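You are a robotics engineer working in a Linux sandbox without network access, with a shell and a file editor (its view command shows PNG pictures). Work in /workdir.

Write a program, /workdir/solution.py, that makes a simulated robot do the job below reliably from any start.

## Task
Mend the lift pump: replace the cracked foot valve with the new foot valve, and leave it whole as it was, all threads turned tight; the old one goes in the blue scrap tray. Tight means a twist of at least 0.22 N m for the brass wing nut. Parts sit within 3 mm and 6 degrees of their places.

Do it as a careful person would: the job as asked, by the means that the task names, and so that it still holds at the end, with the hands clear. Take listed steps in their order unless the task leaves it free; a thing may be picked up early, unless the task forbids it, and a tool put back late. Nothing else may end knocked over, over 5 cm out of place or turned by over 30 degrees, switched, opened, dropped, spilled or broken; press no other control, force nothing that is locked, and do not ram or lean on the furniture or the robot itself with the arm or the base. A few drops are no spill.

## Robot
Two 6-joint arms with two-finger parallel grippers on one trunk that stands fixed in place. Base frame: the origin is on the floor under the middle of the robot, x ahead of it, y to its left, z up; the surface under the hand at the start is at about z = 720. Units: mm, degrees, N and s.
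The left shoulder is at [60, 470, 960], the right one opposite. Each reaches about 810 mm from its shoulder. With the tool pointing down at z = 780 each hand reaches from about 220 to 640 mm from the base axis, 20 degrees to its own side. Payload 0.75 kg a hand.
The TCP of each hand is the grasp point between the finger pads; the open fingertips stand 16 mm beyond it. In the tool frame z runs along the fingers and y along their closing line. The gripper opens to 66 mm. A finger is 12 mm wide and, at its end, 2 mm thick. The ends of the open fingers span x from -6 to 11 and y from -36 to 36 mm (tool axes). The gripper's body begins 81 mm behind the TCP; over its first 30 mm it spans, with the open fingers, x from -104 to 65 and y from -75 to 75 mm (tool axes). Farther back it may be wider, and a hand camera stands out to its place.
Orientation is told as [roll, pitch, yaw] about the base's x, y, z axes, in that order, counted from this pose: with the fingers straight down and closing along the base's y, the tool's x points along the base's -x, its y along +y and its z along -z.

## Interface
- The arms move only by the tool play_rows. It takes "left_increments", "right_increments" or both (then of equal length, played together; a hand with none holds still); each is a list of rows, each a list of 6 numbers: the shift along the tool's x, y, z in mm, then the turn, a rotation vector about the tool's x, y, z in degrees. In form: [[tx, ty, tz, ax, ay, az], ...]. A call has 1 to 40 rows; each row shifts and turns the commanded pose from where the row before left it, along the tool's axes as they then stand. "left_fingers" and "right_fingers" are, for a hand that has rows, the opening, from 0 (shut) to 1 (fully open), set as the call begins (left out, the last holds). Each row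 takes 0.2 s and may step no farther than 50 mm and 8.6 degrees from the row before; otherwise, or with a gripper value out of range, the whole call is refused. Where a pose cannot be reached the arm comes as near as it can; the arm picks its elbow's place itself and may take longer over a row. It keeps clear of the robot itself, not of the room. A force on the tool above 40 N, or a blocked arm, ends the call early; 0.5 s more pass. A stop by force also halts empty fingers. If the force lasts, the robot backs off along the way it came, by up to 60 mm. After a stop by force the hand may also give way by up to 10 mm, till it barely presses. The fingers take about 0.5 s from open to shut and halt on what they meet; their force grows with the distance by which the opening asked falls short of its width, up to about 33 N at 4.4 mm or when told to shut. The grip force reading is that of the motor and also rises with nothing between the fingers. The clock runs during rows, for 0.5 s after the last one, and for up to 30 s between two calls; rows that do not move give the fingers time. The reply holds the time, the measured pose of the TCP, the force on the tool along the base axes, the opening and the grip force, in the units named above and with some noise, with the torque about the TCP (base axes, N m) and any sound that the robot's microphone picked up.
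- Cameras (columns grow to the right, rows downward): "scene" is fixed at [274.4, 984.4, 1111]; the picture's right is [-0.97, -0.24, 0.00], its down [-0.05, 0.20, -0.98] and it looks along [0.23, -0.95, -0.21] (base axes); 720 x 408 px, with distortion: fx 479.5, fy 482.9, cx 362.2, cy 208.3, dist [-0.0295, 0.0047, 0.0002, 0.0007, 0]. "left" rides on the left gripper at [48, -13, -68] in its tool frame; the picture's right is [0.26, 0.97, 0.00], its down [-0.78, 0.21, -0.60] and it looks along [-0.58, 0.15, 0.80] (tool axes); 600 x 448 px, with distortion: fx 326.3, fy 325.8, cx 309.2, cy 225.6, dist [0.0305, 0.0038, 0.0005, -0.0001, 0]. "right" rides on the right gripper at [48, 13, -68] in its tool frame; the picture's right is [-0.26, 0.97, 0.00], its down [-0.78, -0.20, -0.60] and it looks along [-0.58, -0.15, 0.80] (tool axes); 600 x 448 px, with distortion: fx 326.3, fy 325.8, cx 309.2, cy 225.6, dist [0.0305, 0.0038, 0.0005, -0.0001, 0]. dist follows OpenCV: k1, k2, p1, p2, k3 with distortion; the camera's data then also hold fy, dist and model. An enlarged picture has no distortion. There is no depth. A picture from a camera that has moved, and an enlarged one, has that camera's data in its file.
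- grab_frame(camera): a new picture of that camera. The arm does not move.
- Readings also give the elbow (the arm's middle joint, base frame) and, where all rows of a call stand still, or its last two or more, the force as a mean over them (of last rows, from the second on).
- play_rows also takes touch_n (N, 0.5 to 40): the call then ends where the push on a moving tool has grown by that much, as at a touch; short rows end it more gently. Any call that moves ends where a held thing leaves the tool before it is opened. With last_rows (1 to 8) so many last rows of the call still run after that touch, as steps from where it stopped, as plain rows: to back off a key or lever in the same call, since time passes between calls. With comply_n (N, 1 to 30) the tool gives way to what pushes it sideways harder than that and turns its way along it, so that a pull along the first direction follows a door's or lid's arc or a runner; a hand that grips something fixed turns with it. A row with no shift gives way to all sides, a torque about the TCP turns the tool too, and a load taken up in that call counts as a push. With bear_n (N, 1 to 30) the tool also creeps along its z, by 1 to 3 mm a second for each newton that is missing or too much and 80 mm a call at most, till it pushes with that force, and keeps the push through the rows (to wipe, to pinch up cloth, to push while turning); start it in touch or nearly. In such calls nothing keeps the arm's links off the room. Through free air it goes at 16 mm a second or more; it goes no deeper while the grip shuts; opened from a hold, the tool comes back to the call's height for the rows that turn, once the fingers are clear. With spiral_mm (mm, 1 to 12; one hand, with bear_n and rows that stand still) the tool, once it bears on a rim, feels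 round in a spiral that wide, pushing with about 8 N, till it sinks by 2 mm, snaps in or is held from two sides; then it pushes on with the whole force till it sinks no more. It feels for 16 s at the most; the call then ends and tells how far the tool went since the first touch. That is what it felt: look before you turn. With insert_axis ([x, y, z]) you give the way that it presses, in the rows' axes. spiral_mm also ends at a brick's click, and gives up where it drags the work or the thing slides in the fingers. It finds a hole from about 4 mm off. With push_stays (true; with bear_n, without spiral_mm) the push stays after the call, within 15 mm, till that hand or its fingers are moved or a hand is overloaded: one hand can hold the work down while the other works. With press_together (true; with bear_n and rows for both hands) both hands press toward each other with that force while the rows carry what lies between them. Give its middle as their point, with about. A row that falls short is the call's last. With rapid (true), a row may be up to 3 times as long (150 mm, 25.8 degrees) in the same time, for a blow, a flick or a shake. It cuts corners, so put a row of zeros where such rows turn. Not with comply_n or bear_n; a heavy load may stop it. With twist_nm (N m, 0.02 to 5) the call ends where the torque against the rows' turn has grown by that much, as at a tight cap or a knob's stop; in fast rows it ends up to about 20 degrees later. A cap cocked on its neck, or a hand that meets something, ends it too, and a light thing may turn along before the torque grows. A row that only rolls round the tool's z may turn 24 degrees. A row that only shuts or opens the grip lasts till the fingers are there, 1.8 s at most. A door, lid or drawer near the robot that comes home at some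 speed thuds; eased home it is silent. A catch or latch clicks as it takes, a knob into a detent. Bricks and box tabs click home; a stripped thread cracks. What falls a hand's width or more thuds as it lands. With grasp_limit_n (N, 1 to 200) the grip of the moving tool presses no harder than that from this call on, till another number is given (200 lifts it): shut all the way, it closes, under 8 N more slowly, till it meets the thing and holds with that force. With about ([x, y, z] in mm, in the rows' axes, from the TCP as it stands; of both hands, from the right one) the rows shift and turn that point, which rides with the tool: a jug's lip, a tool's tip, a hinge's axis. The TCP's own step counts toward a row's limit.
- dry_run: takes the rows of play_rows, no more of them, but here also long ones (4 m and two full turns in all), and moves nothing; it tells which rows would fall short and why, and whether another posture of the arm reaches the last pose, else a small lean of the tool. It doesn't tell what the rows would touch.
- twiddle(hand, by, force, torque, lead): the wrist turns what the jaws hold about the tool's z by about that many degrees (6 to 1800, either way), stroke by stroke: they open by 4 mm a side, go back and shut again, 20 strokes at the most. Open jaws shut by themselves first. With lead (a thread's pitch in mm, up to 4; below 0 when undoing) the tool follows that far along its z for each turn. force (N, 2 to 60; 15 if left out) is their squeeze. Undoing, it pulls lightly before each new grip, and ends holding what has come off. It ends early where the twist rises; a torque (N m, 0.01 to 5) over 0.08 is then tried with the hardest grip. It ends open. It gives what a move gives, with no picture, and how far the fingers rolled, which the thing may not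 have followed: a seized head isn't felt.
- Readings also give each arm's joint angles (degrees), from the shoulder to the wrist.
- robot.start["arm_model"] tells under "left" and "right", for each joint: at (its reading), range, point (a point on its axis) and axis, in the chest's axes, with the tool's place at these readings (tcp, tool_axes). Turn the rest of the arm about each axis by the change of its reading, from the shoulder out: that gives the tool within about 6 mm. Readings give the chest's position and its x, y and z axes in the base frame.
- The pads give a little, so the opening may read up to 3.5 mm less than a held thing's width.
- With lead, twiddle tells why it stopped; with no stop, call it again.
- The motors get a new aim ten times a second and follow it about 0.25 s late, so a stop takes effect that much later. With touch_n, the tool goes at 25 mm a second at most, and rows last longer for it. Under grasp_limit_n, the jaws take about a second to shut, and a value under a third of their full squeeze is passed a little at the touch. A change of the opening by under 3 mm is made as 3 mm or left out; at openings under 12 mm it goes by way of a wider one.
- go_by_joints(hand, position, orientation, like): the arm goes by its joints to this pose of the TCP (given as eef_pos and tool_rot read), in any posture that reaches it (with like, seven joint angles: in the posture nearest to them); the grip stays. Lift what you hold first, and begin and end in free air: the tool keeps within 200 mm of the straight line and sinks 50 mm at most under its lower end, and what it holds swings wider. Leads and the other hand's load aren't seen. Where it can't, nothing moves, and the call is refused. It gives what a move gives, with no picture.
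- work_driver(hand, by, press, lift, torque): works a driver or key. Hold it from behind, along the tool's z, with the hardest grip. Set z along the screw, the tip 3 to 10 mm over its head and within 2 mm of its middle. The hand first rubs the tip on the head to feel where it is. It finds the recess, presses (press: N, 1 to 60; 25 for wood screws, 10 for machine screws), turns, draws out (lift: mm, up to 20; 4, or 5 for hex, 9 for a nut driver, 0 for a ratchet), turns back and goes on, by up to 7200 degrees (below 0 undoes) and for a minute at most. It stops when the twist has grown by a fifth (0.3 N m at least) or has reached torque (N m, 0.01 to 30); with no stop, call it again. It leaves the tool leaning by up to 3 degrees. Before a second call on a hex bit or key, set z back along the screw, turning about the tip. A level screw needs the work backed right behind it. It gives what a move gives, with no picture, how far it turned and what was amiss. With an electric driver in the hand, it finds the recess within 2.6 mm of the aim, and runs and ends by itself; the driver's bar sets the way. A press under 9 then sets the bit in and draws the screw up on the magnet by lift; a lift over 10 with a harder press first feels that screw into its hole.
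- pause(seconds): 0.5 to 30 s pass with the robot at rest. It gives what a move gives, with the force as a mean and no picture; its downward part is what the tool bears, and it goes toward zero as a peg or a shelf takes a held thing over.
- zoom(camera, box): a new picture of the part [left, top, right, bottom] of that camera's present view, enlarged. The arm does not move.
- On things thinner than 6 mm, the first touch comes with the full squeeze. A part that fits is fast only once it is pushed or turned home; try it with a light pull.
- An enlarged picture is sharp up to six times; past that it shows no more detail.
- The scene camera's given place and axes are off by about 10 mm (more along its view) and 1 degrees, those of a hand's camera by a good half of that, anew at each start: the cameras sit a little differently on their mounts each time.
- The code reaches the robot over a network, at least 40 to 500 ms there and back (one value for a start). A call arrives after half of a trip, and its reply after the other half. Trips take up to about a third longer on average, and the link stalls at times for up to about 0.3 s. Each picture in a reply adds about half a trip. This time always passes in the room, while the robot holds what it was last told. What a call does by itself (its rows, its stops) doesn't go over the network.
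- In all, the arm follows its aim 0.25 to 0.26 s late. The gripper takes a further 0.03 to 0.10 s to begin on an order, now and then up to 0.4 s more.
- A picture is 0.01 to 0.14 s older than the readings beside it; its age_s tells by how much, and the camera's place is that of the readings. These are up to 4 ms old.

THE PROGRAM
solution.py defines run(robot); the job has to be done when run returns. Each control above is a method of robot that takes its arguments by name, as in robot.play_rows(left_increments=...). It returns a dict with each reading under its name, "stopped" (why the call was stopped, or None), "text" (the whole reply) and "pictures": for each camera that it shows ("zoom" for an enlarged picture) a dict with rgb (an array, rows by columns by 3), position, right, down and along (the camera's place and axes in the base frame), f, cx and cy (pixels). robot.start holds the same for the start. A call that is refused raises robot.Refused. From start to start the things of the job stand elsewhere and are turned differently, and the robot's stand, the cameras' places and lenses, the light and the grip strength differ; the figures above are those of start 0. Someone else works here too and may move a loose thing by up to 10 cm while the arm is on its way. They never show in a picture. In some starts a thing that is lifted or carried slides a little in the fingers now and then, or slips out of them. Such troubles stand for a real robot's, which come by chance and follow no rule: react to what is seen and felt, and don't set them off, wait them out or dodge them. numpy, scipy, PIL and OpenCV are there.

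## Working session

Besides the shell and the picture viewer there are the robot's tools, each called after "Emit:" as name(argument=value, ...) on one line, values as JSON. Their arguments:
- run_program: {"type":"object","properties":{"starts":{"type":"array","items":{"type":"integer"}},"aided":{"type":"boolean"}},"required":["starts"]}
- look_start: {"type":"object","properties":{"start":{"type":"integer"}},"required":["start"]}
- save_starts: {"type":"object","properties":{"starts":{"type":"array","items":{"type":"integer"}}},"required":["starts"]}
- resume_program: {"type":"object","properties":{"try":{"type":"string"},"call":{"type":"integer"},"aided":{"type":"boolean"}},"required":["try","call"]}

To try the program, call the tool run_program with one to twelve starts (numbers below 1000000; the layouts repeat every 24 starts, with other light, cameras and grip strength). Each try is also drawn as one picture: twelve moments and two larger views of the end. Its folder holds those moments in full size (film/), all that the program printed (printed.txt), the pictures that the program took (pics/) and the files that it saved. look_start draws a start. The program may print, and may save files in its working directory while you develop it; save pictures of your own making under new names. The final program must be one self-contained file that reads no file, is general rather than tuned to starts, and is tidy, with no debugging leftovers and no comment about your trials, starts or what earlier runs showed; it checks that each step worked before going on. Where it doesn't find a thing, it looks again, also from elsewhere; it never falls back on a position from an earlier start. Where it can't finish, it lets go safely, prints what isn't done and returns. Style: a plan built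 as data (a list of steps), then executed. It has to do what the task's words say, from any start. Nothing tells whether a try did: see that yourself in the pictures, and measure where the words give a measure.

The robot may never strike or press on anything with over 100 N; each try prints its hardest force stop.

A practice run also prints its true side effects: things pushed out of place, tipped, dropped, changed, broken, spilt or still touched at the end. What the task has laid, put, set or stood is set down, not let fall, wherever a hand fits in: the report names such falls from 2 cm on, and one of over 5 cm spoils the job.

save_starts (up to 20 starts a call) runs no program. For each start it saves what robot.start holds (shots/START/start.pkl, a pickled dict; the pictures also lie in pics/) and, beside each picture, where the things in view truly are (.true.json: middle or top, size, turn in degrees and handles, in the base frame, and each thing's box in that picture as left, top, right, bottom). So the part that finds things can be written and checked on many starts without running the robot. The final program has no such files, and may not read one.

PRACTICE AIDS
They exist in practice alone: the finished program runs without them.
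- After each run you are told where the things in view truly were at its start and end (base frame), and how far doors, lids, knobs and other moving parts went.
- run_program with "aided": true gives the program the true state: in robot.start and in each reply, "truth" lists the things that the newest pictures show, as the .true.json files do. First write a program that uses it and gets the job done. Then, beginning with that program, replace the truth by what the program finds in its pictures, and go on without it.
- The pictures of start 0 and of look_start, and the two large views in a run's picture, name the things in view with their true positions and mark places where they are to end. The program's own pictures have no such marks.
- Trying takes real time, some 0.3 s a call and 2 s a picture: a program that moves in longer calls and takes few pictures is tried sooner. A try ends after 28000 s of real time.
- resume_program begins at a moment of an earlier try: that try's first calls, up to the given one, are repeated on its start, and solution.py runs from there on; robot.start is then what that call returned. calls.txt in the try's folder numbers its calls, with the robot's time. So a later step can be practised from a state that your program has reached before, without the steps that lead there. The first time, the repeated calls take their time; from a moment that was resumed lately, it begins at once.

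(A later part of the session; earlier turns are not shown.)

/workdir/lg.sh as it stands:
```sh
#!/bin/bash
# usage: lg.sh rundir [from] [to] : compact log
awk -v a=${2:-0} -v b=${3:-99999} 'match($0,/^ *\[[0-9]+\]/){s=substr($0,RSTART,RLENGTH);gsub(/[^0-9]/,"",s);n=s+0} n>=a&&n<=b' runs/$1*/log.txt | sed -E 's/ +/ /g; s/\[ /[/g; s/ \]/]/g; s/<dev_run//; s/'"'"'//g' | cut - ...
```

```bash
cd /workdir && cat src/g_hand.py
```

```text
# ---------------------------------------------------------------- handling parts

class Grip(NamedTuple):
    tips: float  # height of the fingertips over the part's underside
    forward: float  # where the part's axis lies on the tool's x
    width: float
    opening: float
    approach: float  # how far over the grip the fingers are clear of the part
    weight: float = 0.0
    yaws: tuple = tuple(range(0, 360, 15))


GRIPS = {
    "knob": Grip(18, 3, 34.5, 60, 24),
    "plunger": Grip(119, 3, 9, 34, 17),
    "nut": Grip(5, 0, 17.3, 49, 22, yaws=(90, 270)),
    "barrel": Grip(85, 2, 55, FULL_OPENING, 34, 5.5, (90, 270)),
    "valve": Grip(13, 3, 20.5, 33, 16, yaws=tuple(range(0, 360, 5))),
}
SEARCH_PLACES = np.array([(-170, 40), (-110, -260), (-110, 230), (-230, -120)])
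LEANS = (0, -6, -12, -16, -20, -24, -28)


def hand_at(x, y, tips, yaw, lean=0.0, forward=0.0):
    """The tool's pose with its fingertips at this height, leant about their closing line."""
    return upright(x, y, tips, yaw) @ pose(turn=(0, lean, 0)) @ DOWN @ pose((-forward, 0, -TIP[2]))


def grasp_of(name, yaw, lean):
    """The tool's pose in a part's own frame."""
    grip = GRIPS[kind_of(name)]
    return hand_at(0, 0, grip.tips, yaw, lean, grip.forward)


def any_way_round(T):
    return [T @ upright(0, 0, 0, yaw) for yaw in range(0, 360, 5)]


def standing(T):
    """The pose of a part that stands on the table under this one."""
    return upright(T[0, 3], T[1, 3], 0, yaw_of(T))


class Handler:
    """Finds, takes, carries and places parts."""

    def __init__(self, arm):
        self.arm, self.bench = arm, Bench(arm)

    @property
    def held(self):
        return next(iter(self.bench.riders(HAND)), None)

    def anchors(self):
        """The pump's parts that are in their seats; they help to tell where the camera is."""
        return {name: SEATED for name in ("head", "barrel") if self.in_seat(name, 6)}

    def in_seat(self, name, within=2.5):
        off = gap(self.bench.where(name), SEATS[name])
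        return norm(off[:3]) < within and name not in self.bench.riders(HAND)

    def watch(self, point, tips=190.0, yaws=range(0, 360, 30), back=55.0):
        """Takes a picture of a point on the table from this height."""
        points = self.bench.obstacles()
        views = [hand_at(point[0], point[1], tips, yaw, forward=-back) for yaw in yaws]
        best = max(views, key=lambda T: self.ease(T, self.arm.opening, points, self.bench.riders(HAND), 0.1))
        self.bench.travel(best)
        return self.arm.picture()

    def find(self, name):
        """Seeks a part on the table: where it was last, wherever its colours show, and all over the space by the pump."""
        last = self.bench.where(name)[:2, 3] if name in self.bench.places else None
        ahead = SEARCH_PLACES if last is None else [last, *sorted(SEARCH_PLACES, key=lambda place: norm(place - last))]
        ahead, visited = list(ahead) * 2, []
        while ahead and len(visited) < 14:
            place = ahead.pop(0)
            again = any(norm(np.subtract(place, other)) < 30 for other in visited)
            shot = self.watch(place, 260, (-90, 90)) if again else self.watch(place, 210)
            visited.append(place)
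            hints = self.bench.hints(name, shot, place, 330)
            if self.bench.spot(name, shot, hints):
                return
            ahead = [hint for hint in hints[:1] if all(norm(np.subtract(hint, other)) > 40 for other in visited)] + ahead
        raise Trouble(f"the {name} is nowhere to be seen")

    def sight(self, name):
        """Looks for a part at or near its known place."""
        bench, shot = self.bench, self.arm.picture()
        there = bench.where(name)
        if there[2, 3] < 10:
            return (name in bench.look({name: ON_TABLE}, 6, shot=shot)
                    or bench.spot(name, shot, bench.hints(name, shot, there[:2, 3], 130)))
        if kind_of(name) == "nut":
            return self.sight_nut(name, shot)
        spread = SLIDING if name == "plunger" else SEATED if self.in_seat(name, 6) else SHIFTED
        anchors = {other: SEATED for other in self.anchors() if other not in (name, *bench.riders(name))}
        return name in bench.look({name: spread, **anchors}, shot=shot)

    def sight_nut(self, nut, shot):
        """Measures how high a nut is on its tie rod and how its wings stand."""
        bench = self.bench
        there = bench.where(nut)
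        on_rod = upright(*SEATS[nut][:2, 3], there[2, 3], yaw_of(there))
        guesses = [{nut: on_rod @ upright(0, 0, 0, yaw)} for yaw in (0, -25, 25, -55, 55, 90)]
        return nut in bench.look({nut: ON_ROD, **self.anchors()}, 3, guesses, shot)

    def ease(self, tool, opening, points, cargo=(), strain=3.0):
        """How well the hand fits at a pose: its room in mm, less for a long reach or a far turn of the wrist."""
        arm, roll = self.arm, self.arm.roll_at(tool)
        return (min(self.bench.room(tool, opening, points, cargo), 22) - strain * max(0, arm.stretch(tool) - arm.REACH + 2)
                - 3 * max(0, abs(roll) - 160) - 0.01 * abs(roll) - 0.015 * abs(roll - arm.q[5]))

    def choose_grasp(self, name, destinations, rise):
        """The most upright grasp that has room, and reach to rise this far, here and at one of the destinations."""
        grip, points, there = GRIPS[kind_of(name)], self.bench.obstacles([name]), self.bench.where(name)

        def ease(tool):
            return min(self.ease(raised(tool, height), grip.opening, points) for height in (0, rise))

        rated = []
        for lean in LEANS:
            grasps = sorted((grasp_of(name, yaw, lean) for yaw in grip.yaws), key=lambda G: -ease(there @ G))
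            for G in grasps[:1 if len(grip.yaws) > 2 else 2]:
                both = min(ease(there @ G), max(ease(T @ G) for T in destinations or [there]))
                rated.append((min(both, 8) + 0.02 * both - 0.12 * abs(lean), G))
            if max(rating for rating, _ in rated) > 5:
                break
        rating, grasp = max(rated, key=lambda pair: pair[0])
        if rating < -6:
            raise Trouble(f"the hand has no room at the {name}")
        return grasp

    def adjust(self, goal, within, name):
        """Moves the hand a short way to a goal over a part, as exactly as the room about it allows."""
        arm, bench = self.arm, self.bench
        if bench.room(raised(goal, 15), arm.opening, bench.obstacles([name]), bench.riders(HAND)) > 11:
            return arm.settle(goal, within)
        for _ in range(3):
            off = gap(arm.tool, goal)
            if norm(off[:2]) > max(within, 1.2) or abs(off[2]) > 2:
                arm.move(goal, speed=40)

    def close_in(self, name, choose):
        """Brings the open fingers round a part, looking twice on the way. `choose` gives the grasp."""
        arm, bench, grip = self.arm, self.bench, GRIPS[kind_of(name)]
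        for _ in range(5):
            grasp = choose()
            hover = raised(bench.where(name) @ grasp, grip.approach)
            bench.travel(raised(hover, 25), grip.opening)
            if not self.sight(name):
                self.find(name)
                continue
            off = gap(hover, raised(bench.where(name) @ grasp, grip.approach))
            if norm(off[:3]) > 20 or abs(off[5]) > 20:
                continue
            self.adjust(raised(bench.where(name) @ grasp, grip.approach), 1.5, name)
            if self.sight(name) and norm(arm.tool[:2, 3] - (bench.where(name) @ grasp)[:2, 3]) < 6:
                self.adjust(raised(bench.where(name) @ grasp, grip.approach), 1.2, name)
                arm.feel(bench.where(name) @ grasp, speed=40)
                return
        raise Trouble(f"the hand could not be lined up with the {name}")

    def shut_on(self, name):
        grip = GRIPS[kind_of(name)]
        self.arm.grip(0)
        if abs(self.arm.opening - grip.width) > 3.5:
            self.back_off(name)
            raise Trouble(f"the fingers missed the {name}")

    def take(self, name, destinations=(), rise=30.0):
        self.close_in(name, lambda: self.choose_grasp(name, destinations, rise))
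        self.shut_on(name)
        self.hold(name)

    def hold(self, name):
        """Notes that the part is in the hand, midway between the fingers."""
        self.bench.put(name, self.bench.where(name), HAND)
        self.bench.places[name][1, 3] = 0
        self.arm.load = GRIPS[kind_of(name)].weight

    def check_hold(self, others=None):
        """Measures how the held part sits in the fingers."""
        name = self.held
        loose = {name: IN_HAND, **({"head": RIDING} if name == "barrel" else {}), **(others or {})}
        gripped = abs(self.arm.opening - GRIPS[kind_of(name)].width) < 5
        if not (gripped and (name in self.bench.look(loose, 4) or name in self.bench.look(loose, 10))):
            raise Trouble(f"the {name} is not in the fingers as it should be")

    def tool_for(self, name, T):
        """The tool's pose that gives the held part this one."""
        return T @ inv(self.bench.where(name, tool=np.eye(4)))

    def easiest(self, name, poses, strain=3.0):
        points, opening = self.bench.obstacles(), GRIPS[kind_of(name)].opening
        return max(poses, key=lambda T: self.ease(self.tool_for(name, T), opening, points, strain=strain))

    def back_off(self, name):
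        """Opens the fingers and draws them up clear of the part."""
        arm, grip = self.arm, GRIPS[kind_of(name)]
        arm.load = 0.0
        arm.relax()
        arm.grip(grip.opening)
        arm.move(raised(arm.tool, grip.approach + 12), speed=60)

    def free_place(self, name):
        """A place on the table near the pump that leaves the hand room, both there and at all other things."""
        arm, bench = self.arm, self.bench
        points = np.vstack([apply(bench.where(other), SKINS[other])[::3] for other in bench.places
                            if other not in bench.riders(HAND)])
        need = np.where(points[:, 2] > 70, 105, 55) if name != "barrel" else np.where(points[:, 2] > 70, 150, 115)
        rated = []
        for x, y in ((x, y) for x in range(-280, 1, 20) for y in range(-260, 261, 20)):
            ahead = apply(inv(arm.calibration.stand()), (x, y, 0))[0]
            stretch = arm.stretch(hand_at(x, y, 100 + 100 * (name == "barrel"), 0))
            spare = min((norm(points[:, :2] - (x, y)) - need).min(), ahead - 310, arm.REACH - 25 - stretch, stretch - 290)
            rated.append((min(spare, 15) * 4 - 0.5 * np.hypot(x, y), x, y))
        return upright(*max(rated)[1:], 0)

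    def set_down(self, name, place):
        """Lowers the held part till it stands, and lets it go."""
        arm, bench = self.arm, self.bench
        bench.travel(self.tool_for(name, raised(place, 40)))
        self.check_hold()
        arm.move(self.tool_for(name, raised(place, 10)), speed=60)
        sunk = raised(arm.tool, place[2, 3] - 5 - apply(bench.where(name), SKINS[name])[:, 2].min())
        arm.load = 0.0
        arm.feel(sunk)
        bench.put(name, raised(standing(bench.where(name)), place[2, 3]))
        self.back_off(name)

    def park(self, name):
        self.set_down(name, self.easiest(name, any_way_round(self.free_place(name))))
        if not self.sight(name):
            self.find(name)

    def line_up(self, name, T, within, others=None):
        """Brings the held part to a pose in free air, by sight."""
        for _ in range(4):
            self.check_hold(others)
            off = gap(self.bench.where(name), T)
            if norm(off[:2]) < within and abs(off[2]) < 2.5 and norm(off[3:]) < 1.5:
                return
            self.adjust(self.tool_for(name, T), within * 0.7, name)

    def lower(self, name, seat, force):
        """Lowers the held part straight to the height of its seat and presses it. Gives how high it stays."""
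        arm, there = self.arm, self.bench.where(name)
        arm.feel(raised(arm.tool, seat[2, 3] - there[2, 3]), speed=20)
        arm.bear(-force - arm.load)
        return self.bench.where(name)[2, 3] - seat[2, 3]
```

```bash
cd /workdir && cat src/h_job.py; cat dev.py hooks.py
```

```text
# ---------------------------------------------------------------- the job

PITCH, THREAD_TOP, TIGHT_READING, BARREL_LIFT = 1.25, 159.4, 0.8, 34.0
BARREL_EXIT, TRAY_FLOOR = (-100, 0, 5), 4.0
NUTS = ("left nut", "right nut")


def start_looking(robot):
    """Finds the pump, takes the nearer arm for the work, and learns where its camera sits."""
    arms = [Arm(robot, hand) for hand in ("left", "right")]
    for view, doubt in first_views(robot, arms):
        fit = find_pump(view, raised(view.given, -TABLE_Z), doubt, (500, 0), 550, range(0, 360, 45))
        if fit:
            break
    else:
        raise Trouble("the pump is nowhere to be seen")
    arm, idle = sorted(arms, key=lambda a: norm(a.shoulder[:2] - fit.pump[:2, 3]))
    if abs(idle.tool[1, 3] - idle.shoulder[1]) > 100:
        idle.move(hand_at(380, idle.shoulder[1], max(idle.tool[2, 3] - TIP[2], 300), 0))
    arm.calibration = Calibration(arm.chain, raised(fit.pump, TABLE_Z), arm.given_mount, np.eye(6))
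    return arm


def first_views(robot, arms):
    """Pictures of the table, from more and more places, with how far off each camera may be."""
    scene, hand = [10, 10, 12, 1, 1, 1], [10, 10, 10, 3, 3, 3]
    yield View(robot.start["pictures"]["scene"]), scene
    yield View(robot.grab_frame(camera="scene")["pictures"]["scene"]), scene
    for share in (0.7, 0.35, 1.0):
        for arm in arms:
            arm.move(hand_at(330, share * arm.shoulder[1], 330, 0))
            yield arm.picture()[0], hand


class Job(Handler):
    """The steps of the repair. Each raises Trouble unless it has worked."""

    def measure_pump(self):
        """Learns where the camera sits on the hand, and where the hand truly is, from all sides of the pump."""
        arm, bench = self.arm, self.bench
        for x, y, yaw in ((-150, 0, 0), (-130, 130, -60), (-130, -130, 60), (-220, 0, 0)):
            arm.move(hand_at(x, y, 280, yaw), opening=FULL_OPENING)
            shots = [(arm.picture(), arm.opening)]
            arm.grip(24)
            shots.append((arm.picture(), arm.opening))
            arm.grip(FULL_OPENING)
            mount = find_mount([(shot[0], opening) for shot, opening in shots], arm.given_mount)
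            (view, q), _ = shots[0]
            fit = mount and find_pump(view, arm.calibration.tool(q) @ mount[0], [4, 4, 4, 3, 3, 3], (0, 0), 250, (0, -25, 25))
            if fit:
                break
        else:
            raise Trouble("the hand's camera does not find the pump")
        arm.calibration = Calibration(arm.chain, inv(arm.calibration.stand()) @ fit.pump, *mount)
        good = "base" in bench.look(self.anchors(), shot=(view, q), eye=inv(fit.pump) @ fit.camera)
        for x, y, tips, yaw in ((-60, 130, 225, -75), (-90, -110, 225, 75), (-120, 0, 190, 0)):
            bench.travel(hand_at(x, y, tips, yaw))
            good += "base" in bench.look(self.anchors(), 12)
        if good < 3:
            raise Trouble("the pictures of the pump do not agree")

    def find_loose_things(self):
        self.find("new valve")
        self.find("tray")

    def pull_knob(self):
        """The knob is a push fit: it draws the plunger up to the head, then comes off."""
        arm, bench = self.arm, self.bench
        self.take("knob", rise=90)
        start = arm.tool
        arm.load = 4.0
        arm.feel(raised(start, PLUNGER_STROKE))
        arm.load = 0.0
        top = arm.tool
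        for pull in (15, 20, 25, 30, 34):
            stopped = arm.bear(pull, 5)
            if stopped or arm.tool[2, 3] > top[2, 3] + 12:
                break
        bench.put("plunger", raised(SEATS["plunger"], PLUNGER_STROKE))
        if arm.tool[2, 3] < top[2, 3] + 10:
            raise Trouble("the knob does not come off")
        arm.move(raised(start, PLUNGER_STROKE + 32))
        self.check_hold()
        self.park("knob")

    def lower_plunger(self):
        arm, bench = self.arm, self.bench
        self.take("plunger", [SEATS["plunger"]], 0)
        arm.load = -4.0
        self.lower("plunger", SEATS["plunger"], 8)
        bench.put("plunger", raised(SEATS["plunger"], bench.where("plunger")[2, 3] - SEATS["plunger"][2, 3]))
        self.back_off("plunger")
        if not (self.sight("plunger") and self.in_seat("plunger", 4)):
            raise Trouble("the plunger is not down")

    def nut_grasp(self, nut, way):
        """The grasp across a nut's wings that leaves the wrist most room to turn this way."""
        there = self.bench.where(nut)
        grasps = [grasp_of(nut, yaw, 0) for yaw in GRIPS["nut"].yaws]
        return min((G for G in grasps if abs(self.arm.roll_at(there @ G)) < self.arm.ROLL),
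                   key=lambda G: way * self.arm.roll_at(there @ G))

    def regrip(self, nut, way):
        """Lets a nut go, rolls the open fingers back round it, and takes it anew."""
        arm, bench = self.arm, self.bench
        arm.relax()
        arm.grip(GRIPS["nut"].opening)
        for first in (True, False):
            goal = bench.where(nut) @ self.nut_grasp(nut, way)
            angle = arm.roll_at(goal) - arm.roll_at(arm.tool)
            if abs(angle) > 6:
                arm.roll(angle)
            if first and not self.sight(nut):
                self.back_off(nut)
                raise Trouble(f"the {nut} is not seen on its tie rod")
        for _ in range(2):
            off = gap(arm.tool, goal)
            if norm(off[:2]) > 1.6 or abs(off[2]) > 2.2:
                arm.feel(goal)
        self.shut_on(nut)

    def turn(self, nut, angle, **options):
        """Turns the gripped nut by this angle, or as far as the wrist can."""
        arm, bench = self.arm, self.bench
        before, there = arm.q[5], bench.where(nut)
        stopped = arm.roll(np.clip(angle, -arm.ROLL - before, arm.ROLL - before), **options)
        done = arm.q[5] - before
        height = np.clip(there[2, 3] + PITCH * done / 360, SEATS[nut][2, 3], THREAD_TOP)
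        bench.put(nut, upright(*SEATS[nut][:2, 3], height, yaw_of(there) + done))
        return stopped

    def comes_off(self, nut):
        """Tries a light pull on the gripped nut."""
        arm, bench = self.arm, self.bench
        arm.relax()
        tool, there = arm.tool, bench.where(nut)
        arm.bear(7)
        rise = arm.tool[2, 3] - tool[2, 3]
        if rise < 5:
            arm.relax()
            return False
        bench.put(nut, arm.tool @ inv(tool) @ there)
        self.hold(nut)
        arm.feel(raised(tool, 30))
        return True

    def unscrew(self, nut):
        self.close_in(nut, lambda: self.nut_grasp(nut, 1))
        self.shut_on(nut)
        for _ in range(20):
            self.turn(nut, 180)
            if self.bench.where(nut)[2, 3] > THREAD_TOP - 1.5 and self.comes_off(nut):
                self.check_hold()
                return self.park(nut)
            self.regrip(nut, 1)
        raise Trouble(f"the {nut} does not come off")

    def lift_barrel(self):
        """The head and the plunger ride on the barrel: up off the tie rods, then out between them."""
        arm, bench = self.arm, self.bench
        bench.put("barrel", SEATS["barrel"])
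        for name in ("head", "plunger"):
            bench.put(name, SEATS[name], "barrel")
        self.take("barrel", rise=BARREL_LIFT)
        for _ in range(3):
            arm.feel(raised(arm.tool, SEATS["barrel"][2, 3] + BARREL_LIFT - bench.where("barrel")[2, 3]))
            self.check_hold()
            if bench.where("head")[2, 3] > ROD_TOP + 7:
                arm.move(shifted(arm.tool, BARREL_EXIT), speed=80)
                return self.park("barrel")
        raise Trouble("the barrel does not come up")

    def scrap_old_valve(self):
        arm, bench = self.arm, self.bench
        self.find("tray")
        self.take("old valve")
        arm.feel(raised(arm.tool, 22))
        self.check_hold()
        places = [T for x in (0, -6, 6) for y in (0, -20, 20)
                  for T in any_way_round(bench.where("tray") @ upright(x, y, TRAY_FLOOR))[::3]]
        self.set_down("old valve", self.easiest("old valve", places, strain=0.3))
        self.sight("old valve")

    def seat_new_valve(self):
        arm, bench, name = self.arm, self.bench, "new valve"
        self.take(name, any_way_round(SEATS[name]))
        arm.move(raised(arm.tool, 25), speed=60)
        self.check_hold()
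        seat = self.easiest(name, any_way_round(SEATS[name]))
        bench.travel(self.tool_for(name, raised(seat, 20)))
        self.line_up(name, raised(seat, 18), 1.3)
        high = self.lower(name, seat, 4)
        bench.put(name, SEATS[name])
        self.back_off(name)
        self.sight(name)

    def head_is_threaded(self):
        """Whether both ears of the head are down over the tie rods, not hanging on their ends."""
        if "head" not in self.bench.look({"head": HANGING}, 5):
            raise Trouble("the head is not seen")
        return apply(self.bench.where("head"), [(0, side * ROD_Y, 0) for side in SIDES])[:, 2].max() < ROD_TOP - 2

    def thread_head(self):
        """Lowers the barrel till the head that rides on it has taken both tie rods."""
        arm, bench = self.arm, self.bench
        for _ in range(5):
            self.line_up("head", upright(0, 0, ROD_TOP + 6), 0.8)
            over, riding = arm.tool, bench.places["head"]
            arm.feel(raised(over, ROD_TOP - 6 - bench.where("head")[2, 3]), speed=20)
            for radius in (2.0, 3.5, None):
                if self.head_is_threaded():
                    return
                if radius:
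                    arm.circle(radius)
            arm.feel(over)
            bench.places["head"] = riding
        raise Trouble("the head does not go over the tie rods")

    def seat_barrel(self):
        arm, bench, name = self.arm, self.bench, "barrel"
        self.take(name, [SEATS[name]], BARREL_LIFT)
        arm.move(raised(arm.tool, 30), speed=60)
        self.check_hold()
        over = raised(SEATS["head"], BARREL_LIFT)
        bench.travel(shifted(self.tool_for("head", over), BARREL_EXIT))
        self.check_hold()
        arm.move(raised(self.tool_for("head", over), 5), speed=60)
        self.thread_head()
        arm.feel(self.tool_for(name, raised(SEATS[name], 12)), speed=20)
        high = self.lower(name, SEATS[name], 6)
        for radius in (2.0, 4.0):
            if high > 2.5:
                arm.circle(radius, 6)
                high = self.lower(name, SEATS[name], 6)
        self.check_hold()
        for part in ("head", "plunger", name):
            bench.put(part, bench.where(part))
        self.back_off(name)
        self.sight("head")
        self.sight(name)

    def start_nut(self, nut):
        """Sets a nut on its tie rod and turns it till the thread holds."""
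        arm, bench = self.arm, self.bench
        self.take(nut)
        arm.move(raised(arm.tool, 25), speed=60)
        self.check_hold()
        ways = any_way_round(upright(*SEATS[nut][:2, 3], THREAD_TOP))
        start = self.easiest(nut, [T for T in ways if 60 < arm.roll_at(self.tool_for(nut, T)) < 160])
        bench.travel(self.tool_for(nut, raised(start, 25)))
        for _ in range(4):
            self.line_up(nut, raised(start, 8), 0.8, self.anchors())
            if self.lower(nut, start, 6) > 1.3:
                arm.circle(2.0, 6)
            for a in (15, 15, 30, 60, 90):
                arm.bear(-6)
                self.turn(nut, -a)
                if not self.comes_off(nut):
                    return
                self.line_up(nut, raised(start, 8), 0.8, self.anchors())
                self.lower(nut, start, 6)
        raise Trouble(f"the {nut} does not take its thread")

    def is_tight(self, nut):
        """Turns the gripped nut on in small steps till the wrist feels the full twist."""
        for _ in range(20):
            if abs(self.arm.reading("wrist_torque")[2]) > TIGHT_READING:
                return True
            self.turn(nut, -4)
        return False

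    def screw_down(self, nut):
        arm, bench = self.arm, self.bench
        for _ in range(20):
            self.regrip(nut, -1)
            near = bench.where(nut)[2, 3] < SEATS[nut][2, 3] + 1.5
            if self.turn(nut, -180, step=10 if near else 23, twist_nm=0.25) and self.is_tight(nut):
                break
        else:
            raise Trouble(f"the {nut} does not get tight")
        self.back_off(nut)
        if not (self.sight(nut) and self.in_seat(nut, 1.5)):
            raise Trouble(f"the {nut} is tight but not down")

    def push_knob_on(self):
        arm, bench, name = self.arm, self.bench, "knob"
        self.take(name, any_way_round(SEATS[name]))
        arm.move(raised(arm.tool, 25), speed=60)
        self.check_hold()
        seat = self.easiest(name, any_way_round(SEATS[name]))
        bench.travel(self.tool_for(name, raised(seat, 40)))
        self.line_up(name, raised(seat, 22), 0.8, self.anchors())
        arm.feel(self.tool_for(name, raised(seat, 14)), speed=20)
        for force in (5, 10, 15, 20, 25, 30):
            arm.bear(-force, 4)
            self.check_hold()
        bench.put(name, bench.where(name))
        self.back_off(name)
        self.sight(name)


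PLAN = [
    ("measure the pump", Job.measure_pump),
    ("find the new valve and the tray", Job.find_loose_things),
    ("pull the knob off", Job.pull_knob),
    ("push the plunger down", Job.lower_plunger),
    ("unscrew the left wing nut", Job.unscrew, "left nut"),
    ("unscrew the right wing nut", Job.unscrew, "right nut"),
    ("lift off the barrel with its head and plunger", Job.lift_barrel),
    ("lay the cracked valve in the tray", Job.scrap_old_valve),
    ("seat the new valve", Job.seat_new_valve),
    ("put the barrel back with its head and plunger", Job.seat_barrel),
    ("start the left wing nut", Job.start_nut, "left nut"),
    ("screw the left wing nut tight", Job.screw_down, "left nut"),
    ("start the right wing nut", Job.start_nut, "right nut"),
    ("screw the right wing nut tight", Job.screw_down, "right nut"),
    ("push the knob on", Job.push_knob_on),
]
# development helpers: logging proxy, overlays
import pickle, os, sys, time
OUT=open('log.txt','w') if os.getcwd()!='/workdir' else sys.stdout
def log(*a):
    print(*[np.round(x,2) if isinstance(x,(np.ndarray,float,np.floating)) else x for x in a],file=OUT,flush=True)
np.set_printoptions(suppress=True,linewidth=200,precision=2)
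class Proxy:
    def __init__(s,robot): s.pump=None; s.r=robot; s.start=robot.start; s.Refused=robot.Refused; s.n=0; s.truth={}; s.calls=[]; s.see(robot.start)
    def see(s,r):
        for t in r.get('truth') or []:
            if 'centre' in t: s.truth.setdefault(t['name'],[]).append(t)
    def __getattr__(s,name):
        def f(**k):
            r=getattr(s.r,name)(**k); s.n+=1; s.truth={} if r.get('truth') else s.truth; s.see(r)

            extra=[l for l in r['text'].split('\n') if not l.startswith(('left_','right_','chest','clock','left joints','right joints','taken'))]
            if extra and name!='zoom': log(f'   [{s.n}] {name}:',' | '.join(extra))
            return r
        return f
def draw(fit,s=1):
    l=fit.outline; im=cv2.resize(l.view.rgb[...,::-1],None,fx=s,fy=s,interpolation=cv2.INTER_CUBIC)
    for u,ok in zip(l.view.project(l.placed(fit.bodies)),fit.hits):
        cv2.circle(im,tuple(np.round(((u+.5)*s-.5)*16).astype(int)),12,(255,255,0) if ok else (255,0,255),-1,cv2.LINE_AA,4)
    return im
def wire(view,bodies,s=2,im=None):
    if im is None: im=cv2.resize(view.rgb[...,::-1],None,fx=s,fy=s,interpolation=cv2.INTER_CUBIC)
    for hulls,T in bodies:
        o=inv(T)[:3,3]
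        for h in hulls:
            a,b=h.points[h.outline(o).T]
            if not len(a) or h.paint==DARK: continue
            P=np.vstack([p+(q-p)*np.linspace(0,1,2+int(np.linalg.norm(q-p)*1.0))[:,None] for p,q in zip(a,b)])
            C=apply(T,P);d=np.linalg.norm(C,axis=1);k=cast(bodies,C/d[:,None])[0]>d-0.7
            for u in view.project(C[k&(C[:,2]>10)]):
                if abs(u).max()<3000: cv2.circle(im,tuple(np.round(((u+.5)*s-.5)*16).astype(int)),8,(255,255,0),-1,cv2.LINE_AA,4)
    return im
def szoom(robot,P,half,name,cam=None):
    c=cam or robot.start['pictures']['scene'];d=np.array(P)-c['position'];z=d@c['along'];u=c['cx']+c['f']*(d@c['right'])/z;v=c['cy']+c['f']*(d@c['down'])/z;h=half*c['f']/z
    r=robot.zoom(camera='scene',box=[int(max(0,u-h*1.76)),int(max(0,v-h)),int(min(720,u+h*1.76)),int(min(408,v+h))])
    cv2.imwrite(f'z{robot.n:04d}_{name}.png',r['pictures']['zoom']['rgb'][...,::-1]);return r

# ---- dev hooks
import traceback
PUMP=[None]
def truth_now(job,only=None,near=None):
    r=job.arm.robot
    for n,ts in r.truth.items():
        for t in ts:
            if r.pump is None and n=='pump head': r.pump=upright(*t['centre'][:2],720,t['yaw']+90)
    if r.pump is None: return
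    for n,ts in r.truth.items():
        if any(w in n for w in only or ('pump','valve','wing','tray')):
            for t in ts:
                p=apply(inv(r.pump),t['centre'])
                if near is None or len(ts)==1 or norm(p[:2]-near[:2,3])<60: log('        truth',n,p[:2],'z',np.array(t['foot_top_z'])-720,'yaw',wrap(t['yaw']+90-yaw_of(r.pump)),'tilt',t['tilt'])
_play=Arm.play
def play(a,aims,opening=None,**o):
    s=_play(a,aims,opening,**o);T=a.tool;who='<'.join(f.name for f in traceback.extract_stack()[-5:-1][::-1] if f.name not in('follow','play','run','attempt','<module>'))
    log(f'[{a.robot.n}] t={a.reply["clock"]:.0f}',who,'tips',apply(T,(0,0,16)),'yaw',round(yaw_of(T)),'q6',round(a.q[5]),'lean',round(lean_of(T),1),'lag',a.aim-a.q,'F',np.round(a.reading('ft_force')).astype(int),'Tz',a.reading('wrist_torque')[2],'w',a.opening,*([s] if s else []))
    return s
Arm.play=play
_fit=Bench.fit
def fit_(b,*a,**k):
    f=_fit(b,*a,**k);b._fits.append(f);return f
_look=Bench.look
def look(b,loose,error=4.0,guesses=({},),shot=None,eye=None):
    shot=shot or b.arm.picture();cal=b.arm.calibration;x0=cal.camera(shot[1]);b._fits=[];t=time.process_time()
    seen=_look(b,loose,error,guesses,shot,eye);fits=b._fits;b._fits=[]
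    first=max(fits[:len(guesses)],key=lambda f:f.merit(f.own[f.names[0]]));n=b.arm.robot.n;who=traceback.extract_stack()[-2].name
    log(f'[{n}] LOOK',who,seen,'cam',six(inv(x0)@cal.camera(shot[1])),{m:first.count(i) for i,m in enumerate(first.names)},f'{time.process_time()-t:.1f}s')
    for m in list(loose)[:2 if b.riders(HAND) else 1]:
        if m in seen: log('       ',m,np.r_[b.where(m)[:3,3],yaw_of(b.where(m))],'tilt',b.where(m)[:2,2]*57.3,*(['hold',b.places[m][:3,3],b.places[m][:2,2]*57.3] if b.carriers.get(m)==HAND else []))
    if loose: truth_now(b,[kind_of(m) for m in [list(loose)[0],*b.riders(list(loose)[0])]],b.where(list(loose)[0]) if list(loose)[0] in b.places else None)
    tag=f'{n:04d}_{(list(loose) or ["base"])[0].replace(" ","")}'
    cv2.imwrite(f'f{tag}.jpg',draw(first),[1,88])
    tool=cal.tool(shot[1])
    if RECORD: pickle.dump(dict(after={m:b.where(m,tool=tool) for m in b.places},held=None,opening=b.arm.opening,q=shot[1],rgb=shot[0].rgb,focal=shot[0].focal,centre=shot[0].centre,camera=cal.camera(shot[1]),mount=cal.mount()),open(f'rec{n:04d}.pkl','wb'))
    return seen
Bench.fit,Bench.look=fit_,look
def _plain(o):
    if isinstance(o,Proxy): return ('@robot',)
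    if type(o).__name__ in ('Bench','Arm','Chain','Calibration','Job'): return ('@obj',type(o).__name__,{k:_plain(v) for k,v in o.__dict__.items() if not(k=='arm' and type(o).__name__=='Bench')})
    if isinstance(o,dict): return {k:_plain(v) for k,v in o.items() if k!='pictures'}
    return o
def _live(o,robot):
    if isinstance(o,tuple) and len(o) and isinstance(o[0],str) and o[0]=='@robot': return robot
    if isinstance(o,tuple) and len(o) and isinstance(o[0],str) and o[0]=='@obj':
        x=object.__new__(globals()[o[1]]);x.__dict__.update({k:_live(v,robot) for k,v in o[2].items()});return x
    if isinstance(o,dict): return {k:_live(v,robot) for k,v in o.items()}
    return o
def ckpt(job,name):
    r=job.arm.robot
    pickle.dump((_plain(job),r.n,r.start['pictures']['scene'],r.pump),open(f'ck_{name}.pkl','wb'));log('CKPT',name,'call',r.n)
def restore(robot,path):
    d,n,scene,pump=pickle.load(open(path,'rb'));robot=Proxy(robot);robot.n=n;robot.pump=pump
    robot.start=dict(robot.start);robot.start['pictures']={**(robot.start.get('pictures') or {}),'scene':scene}
    job=_live(d,robot);job.bench.arm=job.arm
    return job
def peek(job,P,half,name):
    return szoom(job.arm.robot,apply(inv(job.arm.calibration.stand()),P),half,name)
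def peek_hand(job,half,name,up=80):
    r=job.arm.robot;v=View(r.start['pictures']['scene']);T=job.arm.tool
    if not hasattr(job,'_fix'):
        f=find_pump(v,raised(v.given,-720),[10,10,12,1,1,1],(500,0),550,range(0,360,45));job._fix=inv(f.pump)@f.camera@inv(v.given)
    P=apply(inv(job._fix),T[:3,3]+[0,0,up]);z=View(szoom(r,P,half,name)['pictures']['zoom']);C=inv(job._fix@z.given)
    pickle.dump(dict(rgb=z.rgb,focal=z.focal,centre=z.centre,C=C,tool=T,opening=job.arm.opening),open(f'hand{r.n:04d}.pkl','wb'))
def dev_run(robot,path=None,first=0,last=99):
    t0=time.time()
    job=restore(robot,path) if path else Job(start_looking(Proxy(robot)))
    for i,(words,step,*things) in list(enumerate(PLAN))[first:last+1]:
        ckpt(job,i);log('=====',i,words,f'real {time.time()-t0:.0f}')
        try: step(job,*things)
        except Exception:
            log(traceback.format_exc());print('failed',i,words);ckpt(job,'fail');return job
    ckpt(job,i+1);log(f'real {time.time()-t0:.0f}');return job
RECORD=True
```

```bash
cd /workdir && ls runs && tail -30 solution.py && W=220 ./lg.sh 022 | grep -v truth | tail -60
```

```text
002_start1
004_start7
005_start0
006_start0
007_start0
007_start2
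008_start0
009_start0
010_start0
011_start0
012_start0
013_start0
014_start0
015_start0
016_start0
017_start0
018_start0
019_start0
020_start0
021_start0
022_start0
    if not hasattr(job,'_fix'):
        f=find_pump(v,raised(v.given,-720),[10,10,12,1,1,1],(500,0),550,range(0,360,45));job._fix=inv(f.pump)@f.camera@inv(v.given)
    P=apply(inv(job._fix),T[:3,3]+[0,0,up]);z=View(szoom(r,P,half,name)['pictures']['zoom']);C=inv(job._fix@z.given)
    pickle.dump(dict(rgb=z.rgb,focal=z.focal,centre=z.centre,C=C,tool=T,opening=job.arm.opening),open(f'hand{r.n:04d}.pkl','wb'))
def dev_run(robot,path=None,first=0,last=99):
    t0=time.time()
    job=restore(robot,path) if path else Job(start_looking(Proxy(robot)))
    for i,(words,step,*things) in list(enumerate(PLAN))[first:last+1]:
        ckpt(job,i);log('=====',i,words,f'real {time.time()-t0:.0f}')
        try: step(job,*things)
        except Exception:
            log(traceback.format_exc());print('failed',i,words);ckpt(job,'fail');return job
    ckpt(job,i+1);log(f'real {time.time()-t0:.0f}');return job
RECORD=True
def run(robot):
    j=restore(robot,"/workdir/runs/021_start0/ck_11.pkl");arm,bench=j.arm,j.bench;nut="right nut"
    j.back_off("left nut");j.sight("left nut")
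    j.take(nut);arm.move(raised(arm.tool,25),speed=60);j.check_hold()
    ways = any_way_round(upright(*SEATS[nut][:2, 3], THREAD_TOP))
    start = j.easiest(nut, [T for T in ways if 60 < arm.roll_at(j.tool_for(nut, T)) < 160])
    bench.travel(j.tool_for(nut, raised(start, 25)));j.check_hold(j.anchors());ckpt(j,"h")
    for off in [(0,-2),(2,0),(-1.5,1.5),(0,0),(0,3)]:
        log("=== offset",off)
        j.line_up(nut,shifted(start,(*off,7)),1.2,j.anchors())
        arm.play([arm.aim]*2,bear_n=6,spiral_mm=4);log("   nut",bench.where(nut)[:3,3])
        j.check_hold(j.anchors())
        arm.play([arm.aim]*2)
        arm.aim=arm.q.copy()+arm.offset(arm.q)
        arm.feel(raised(arm.tool,15))

[449] LOOK check_hold [right nut, head, barrel, base] cam [-0.23 0.11 0.14 0.01 0.01 0.02] {right nut: (84, 68), head: (47, 47), barrel: (74, 69), base: (255, 231)} 0.3s
 right nut [1.04 -53.2 166.08 -54.93] tilt [0.12 0.05] hold [-1.57 0.34 20.78] [1.55 -0.27]
 head [-0.43 -0.03 140.11 0.41] tilt [-0.01 0.]
[450] t=792 settle<adjust<line_up tips [-0.93 -54.78 172.06] yaw 35 q6 60 lean 1.4 lag [0.43 -0.38 1.25 0.43 -0.8 -0.25] F [2 0 3] Tz 0.04 w 17.8
[451] LOOK check_hold [right nut, head, barrel, base] cam [-0.07 0.09 0.11 0.05 0.01 0.] {right nut: (85, 68), head: (48, 48), barrel: (72, 71), base: (257, 237)} 0.3s
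 right nut [0.12 -53.67 167.21 -54.75] tilt [-0.03 -0.16] hold [-1.55 0.36 20.73] [1.55 -0.41]
 head [-0.33 -0.03 140.11 0.47] tilt [0.01 -0.]
 [452] play_rows: the left tool went since the first touch: [-0.7, 2.5, -4.3]
[452] t=810 _run_code<_run_module_as_main tips [-1.23 -52.35 163.57] yaw 35 q6 60 lean 1.7 lag [0.63 1.3 -3.48 0.42 3.64 0.16] F [13 -6 10] Tz -0.01 w 17.8
 nut [-0.15 -51.3 158.81]
[453] LOOK check_hold [right nut, head, barrel, base] cam [-0.16 -0.07 -0.13 0.03 0.01 -0.02] {right nut: (85, 64), head: (51, 50), barrel: (79, 76), base: (273, 253)} 0.3s
 right nut [0.91 -50.68 159.24 -56.94] tilt [-0.81 0.48] hold [-2.91 0.43 20.32] [1.15 -0.66]
 head [-0.27 0.04 140.09 0.33] tilt [-0.01 0.02]
[454] t=812 _run_code<_run_module_as_main tips [-1.33 -52.68 163.52] yaw 35 q6 60 lean 1.7 lag [0.62 1.29 -3.49 0.43 3.63 0.19] F [12 -4 10] Tz 0.02 w 17.8
[455] t=814 feel tips [-4.02 -54.29 163.94] yaw 35 q6 59 lean 1.5 lag [0.2 -2.61 -1.11 0.28 0.97 0.11] F [-7 4 -15] Tz 0.06 w 16.4
=== offset (2, 0)
[456] LOOK check_hold [head, barrel, base] cam [-0.04 0.12 0.39 -0.05 -0.02 0.] {right nut: (79, 28), head: (42, 39), barrel: (79, 76), base: (276, 260)} 0.5s
 head [-0.3 -0.01 140.08 0.28] tilt [-0.04 0.01]
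[457] LOOK check_hold [right nut, head, barrel, base] cam [-0.05 0.08 0.12 0.02 0.01 0.01] {right nut: (79, 61), head: (42, 39), barrel: (79, 76), base: (272, 257)} 0.3s
 right nut [0.34 -50.77 159.74 -73.77] tilt [-0.08 0.4] hold [-5.16 0.43 19.81] [1.05 -0.52]
 head [-0.27 0.03 140.08 0.27] tilt [-0.04 0.01]
[458] t=818 settle<adjust<line_up tips [-2.73 -55.09 163.75] yaw 53 q6 79 lean 0.9 lag [0.3 -0.77 0.7 0.8 -0.65 -0.22] F [12 -3 13] Tz 0.01 w 16.4
[459] t=821 settle<adjust<line_up tips [-2.81 -55.13 163.89] yaw 53 q6 79 lean 1.2 lag [0.28 -1.18 0.41 0.88 -0.73 -0.3] F [5 1 8] Tz 0.01 w 16.4
[460] t=824 settle<adjust<line_up tips [-2.97 -55.2 167.05] yaw 53 q6 78 lean 1.3 lag [0.28 -1.54 0.65 0.87 -1.44 -0.06] F [12 -3 10] Tz 0.11 w 16.4
[461] LOOK check_hold [right nut, head, barrel, base] cam [0.04 -0.3 -0.53 -0.12 -0. -0.04] {right nut: (74, 63), head: (52, 51), barrel: (55, 54), base: (220, 192)} 0.3s
 right nut [-0.16 -50.86 159.94 -58.45] tilt [0.8 -0.39] hold [-5.68 0.35 23.36] [0.93 -0.43]
 head [-0.42 0.13 140.02 0.31] tilt [-0.01 0.01]
[462] t=827 settle<adjust<line_up tips [-4.51 -63.29 171.28] yaw 56 q6 82 lean 1.7 lag [-0.23 -1.33 -0.15 0.21 -0.64 -0.22] F [7 -2 9] Tz 0.1 w 16.4
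[463] t=830 settle<adjust<line_up tips [-1.65 -58.8 173.36] yaw 57 q6 82 lean 1.1 lag [-0.36 -1.48 0.11 0.26 -0.83 -0.24] F [0 0 2] Tz 0.09 w 16.4
[464] t=832 settle<adjust<line_up tips [-0.61 -56.34 172.89] yaw 57 q6 82 lean 1.0 lag [-0.26 -1.51 -0. 0.24 -0.71 -0.35] F [2 0 4] Tz 0.07 w 16.4
[465] LOOK check_hold [right nut, head, barrel, base] cam [0.06 -0.21 -0.14 0.01 -0.01 0.02] {right nut: (81, 64), head: (54, 51), barrel: (55, 52), base: (223, 198)} 0.3s
 right nut [2.31 -51.1 164.64 -54.83] tilt [-0.74 -0.97] hold [-6.39 0.49 24.11] [2.19 -0.31]
 head [-0.28 0.37 140.03 0.55] tilt [0.02 0.06]
 [466] play_rows: the left tool went since the first touch: [-2.0, 0.4, -3.9] | stopped in row 2 (left hand): it sank and bears again, or is held from two sides; the commanded pose is now the measured one
[466] t=844 _run_code<_run_module_as_main tips [-2.75 -56.15 166.91] yaw 57 q6 82 lean 1.0 lag [0. 0. 0. 0. 0. 0.] F [9 -3 5] Tz -0.03 w 16.4 stopped in row 2 (left hand): it sank and bears again, or is held from two sid
 nut [0.27 -50.64 158.69]
[467] LOOK check_hold [right nut, head, barrel, base] cam [0.11 -0.01 -0.02 0.01 0.02 0.03] {right nut: (79, 71), head: (53, 50), barrel: (54, 53), base: (230, 203)} 0.3s
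 right nut [0.09 -50.6 158.95 -54.79] tilt [-0.04 -0.79] hold [-6.4 0.52 23.86] [1.67 -0.22]
 head [-0.35 0.17 140.05 0.39] tilt [-0.01 0.03]
[468] t=846 _run_code<_run_module_as_main tips [-2.9 -56.13 166.92] yaw 57 q6 82 lean 1.0 lag [0. 0. 0. 0. 0. 0.] F [8 -4 4] Tz -0.02 w 16.4
[469] t=848 feel tips [-3.29 -56.09 177.71] yaw 57 q6 82 lean 1.1 lag [-0.63 -3.26 -1.2 0.15 -0.1 -0.01] F [1 0 -5] Tz -0.02 w 16.4
=== offset (-1.5, 1.5)
[470] LOOK check_hold [right nut, head, barrel, base] cam [0.03 0.06 0.01 -0.01 0. -0.] {right nut: (82, 68), head: (66, 61), barrel: (55, 53), base: (216, 191)} 0.3s
 right nut [-0.24 -50.36 169.58 -54.78] tilt [-0.08 -0.87] hold [-6.54 0.49 24.05] [1.77 0.08]
 head [-0.42 0.05 140.04 0.37] tilt [-0.02 -0.02]
[471] t=851 settle<adjust<line_up tips [-5.84 -55.69 170.95] yaw 56 q6 81 lean 1.8 lag [-0.3 -1.45 -0.79 0.25 -0.18 -0.28] F [-7 3 1] Tz 0.09 w 16.4
[472] t=854 settle<adjust<line_up tips [-3.91 -57.07 174.77] yaw 56 q6 81 lean 1.8 lag [-0.36 -1.62 -0.35 0.22 -0.29 -0.36] F [3 -1 3] Tz 0.07 w 16.4
[473] t=856 settle<adjust<line_up tips [-5.5 -56.08 175.09] yaw 56 q6 81 lean 1.6 lag [-0.45 -1.25 -0.94 0.35 0.01 -0.53] F [1 0 3] Tz 0.12 w 16.4
[474] LOOK check_hold [right nut, head, barrel, base] cam [0.02 0.05 0.04 -0.01 -0. -0.] {right nut: (82, 72), head: (61, 57), barrel: (49, 48), base: (196, 171)} 0.3s
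 right nut [-2.38 -50.52 166.87 -54.96] tilt [-0.16 -0.] hold [-6.51 0.44 24.06] [1.71 0.15]
 head [-0.32 0.11 140.08 0.39] tilt [-0.02 0.01]
 [475] play_rows: the left tool went since the first touch: [-0.8, -0.3, -2.1]
[475] t=875 _run_code<_run_module_as_main tips [-4.09 -56.71 165.16] yaw 55 q6 79 lean 2.9 lag [-0.19 0.26 -5.69 -0.33 5.36 1.79] F [26 -12 5] Tz -0.17 w 16.1
 nut [-0.56 -51.56 156.88]
[476] LOOK check_hold [right nut, head, barrel, base] cam [-0.24 -0.27 0.02 0.05 -0.01 -0.02] {right nut: (79, 58), head: (54, 54), barrel: (55, 53), base: (223, 197)} 0.3s
 right nut [0.48 -50.43 158.21 -52.62] tilt [-1.95 0.07] hold [-8.2 0.51 22.46] [3.01 -0.66]
 head [-0.4 0.21 139.99 0.22] tilt [-0.01 0.01]
[477] t=877 _run_code<_run_module_as_main tips [-3.94 -57.18 164.97] yaw 55 q6 79 lean 2.9 lag [-0.23 0.26 -5.68 -0.26 5.37 1.77] F [27 -13 6] Tz -0.2 w 16.1
[478] t=878 feel tips [-13.76 -53.66 170.91] yaw 54 q6 79 lean 2.3 lag [-0.58 -3.05 -3. 0.42 -0.96 -0.59] F [12 -5 -2] Tz 0.0 w 3.8
=== offset (0, 0)
```

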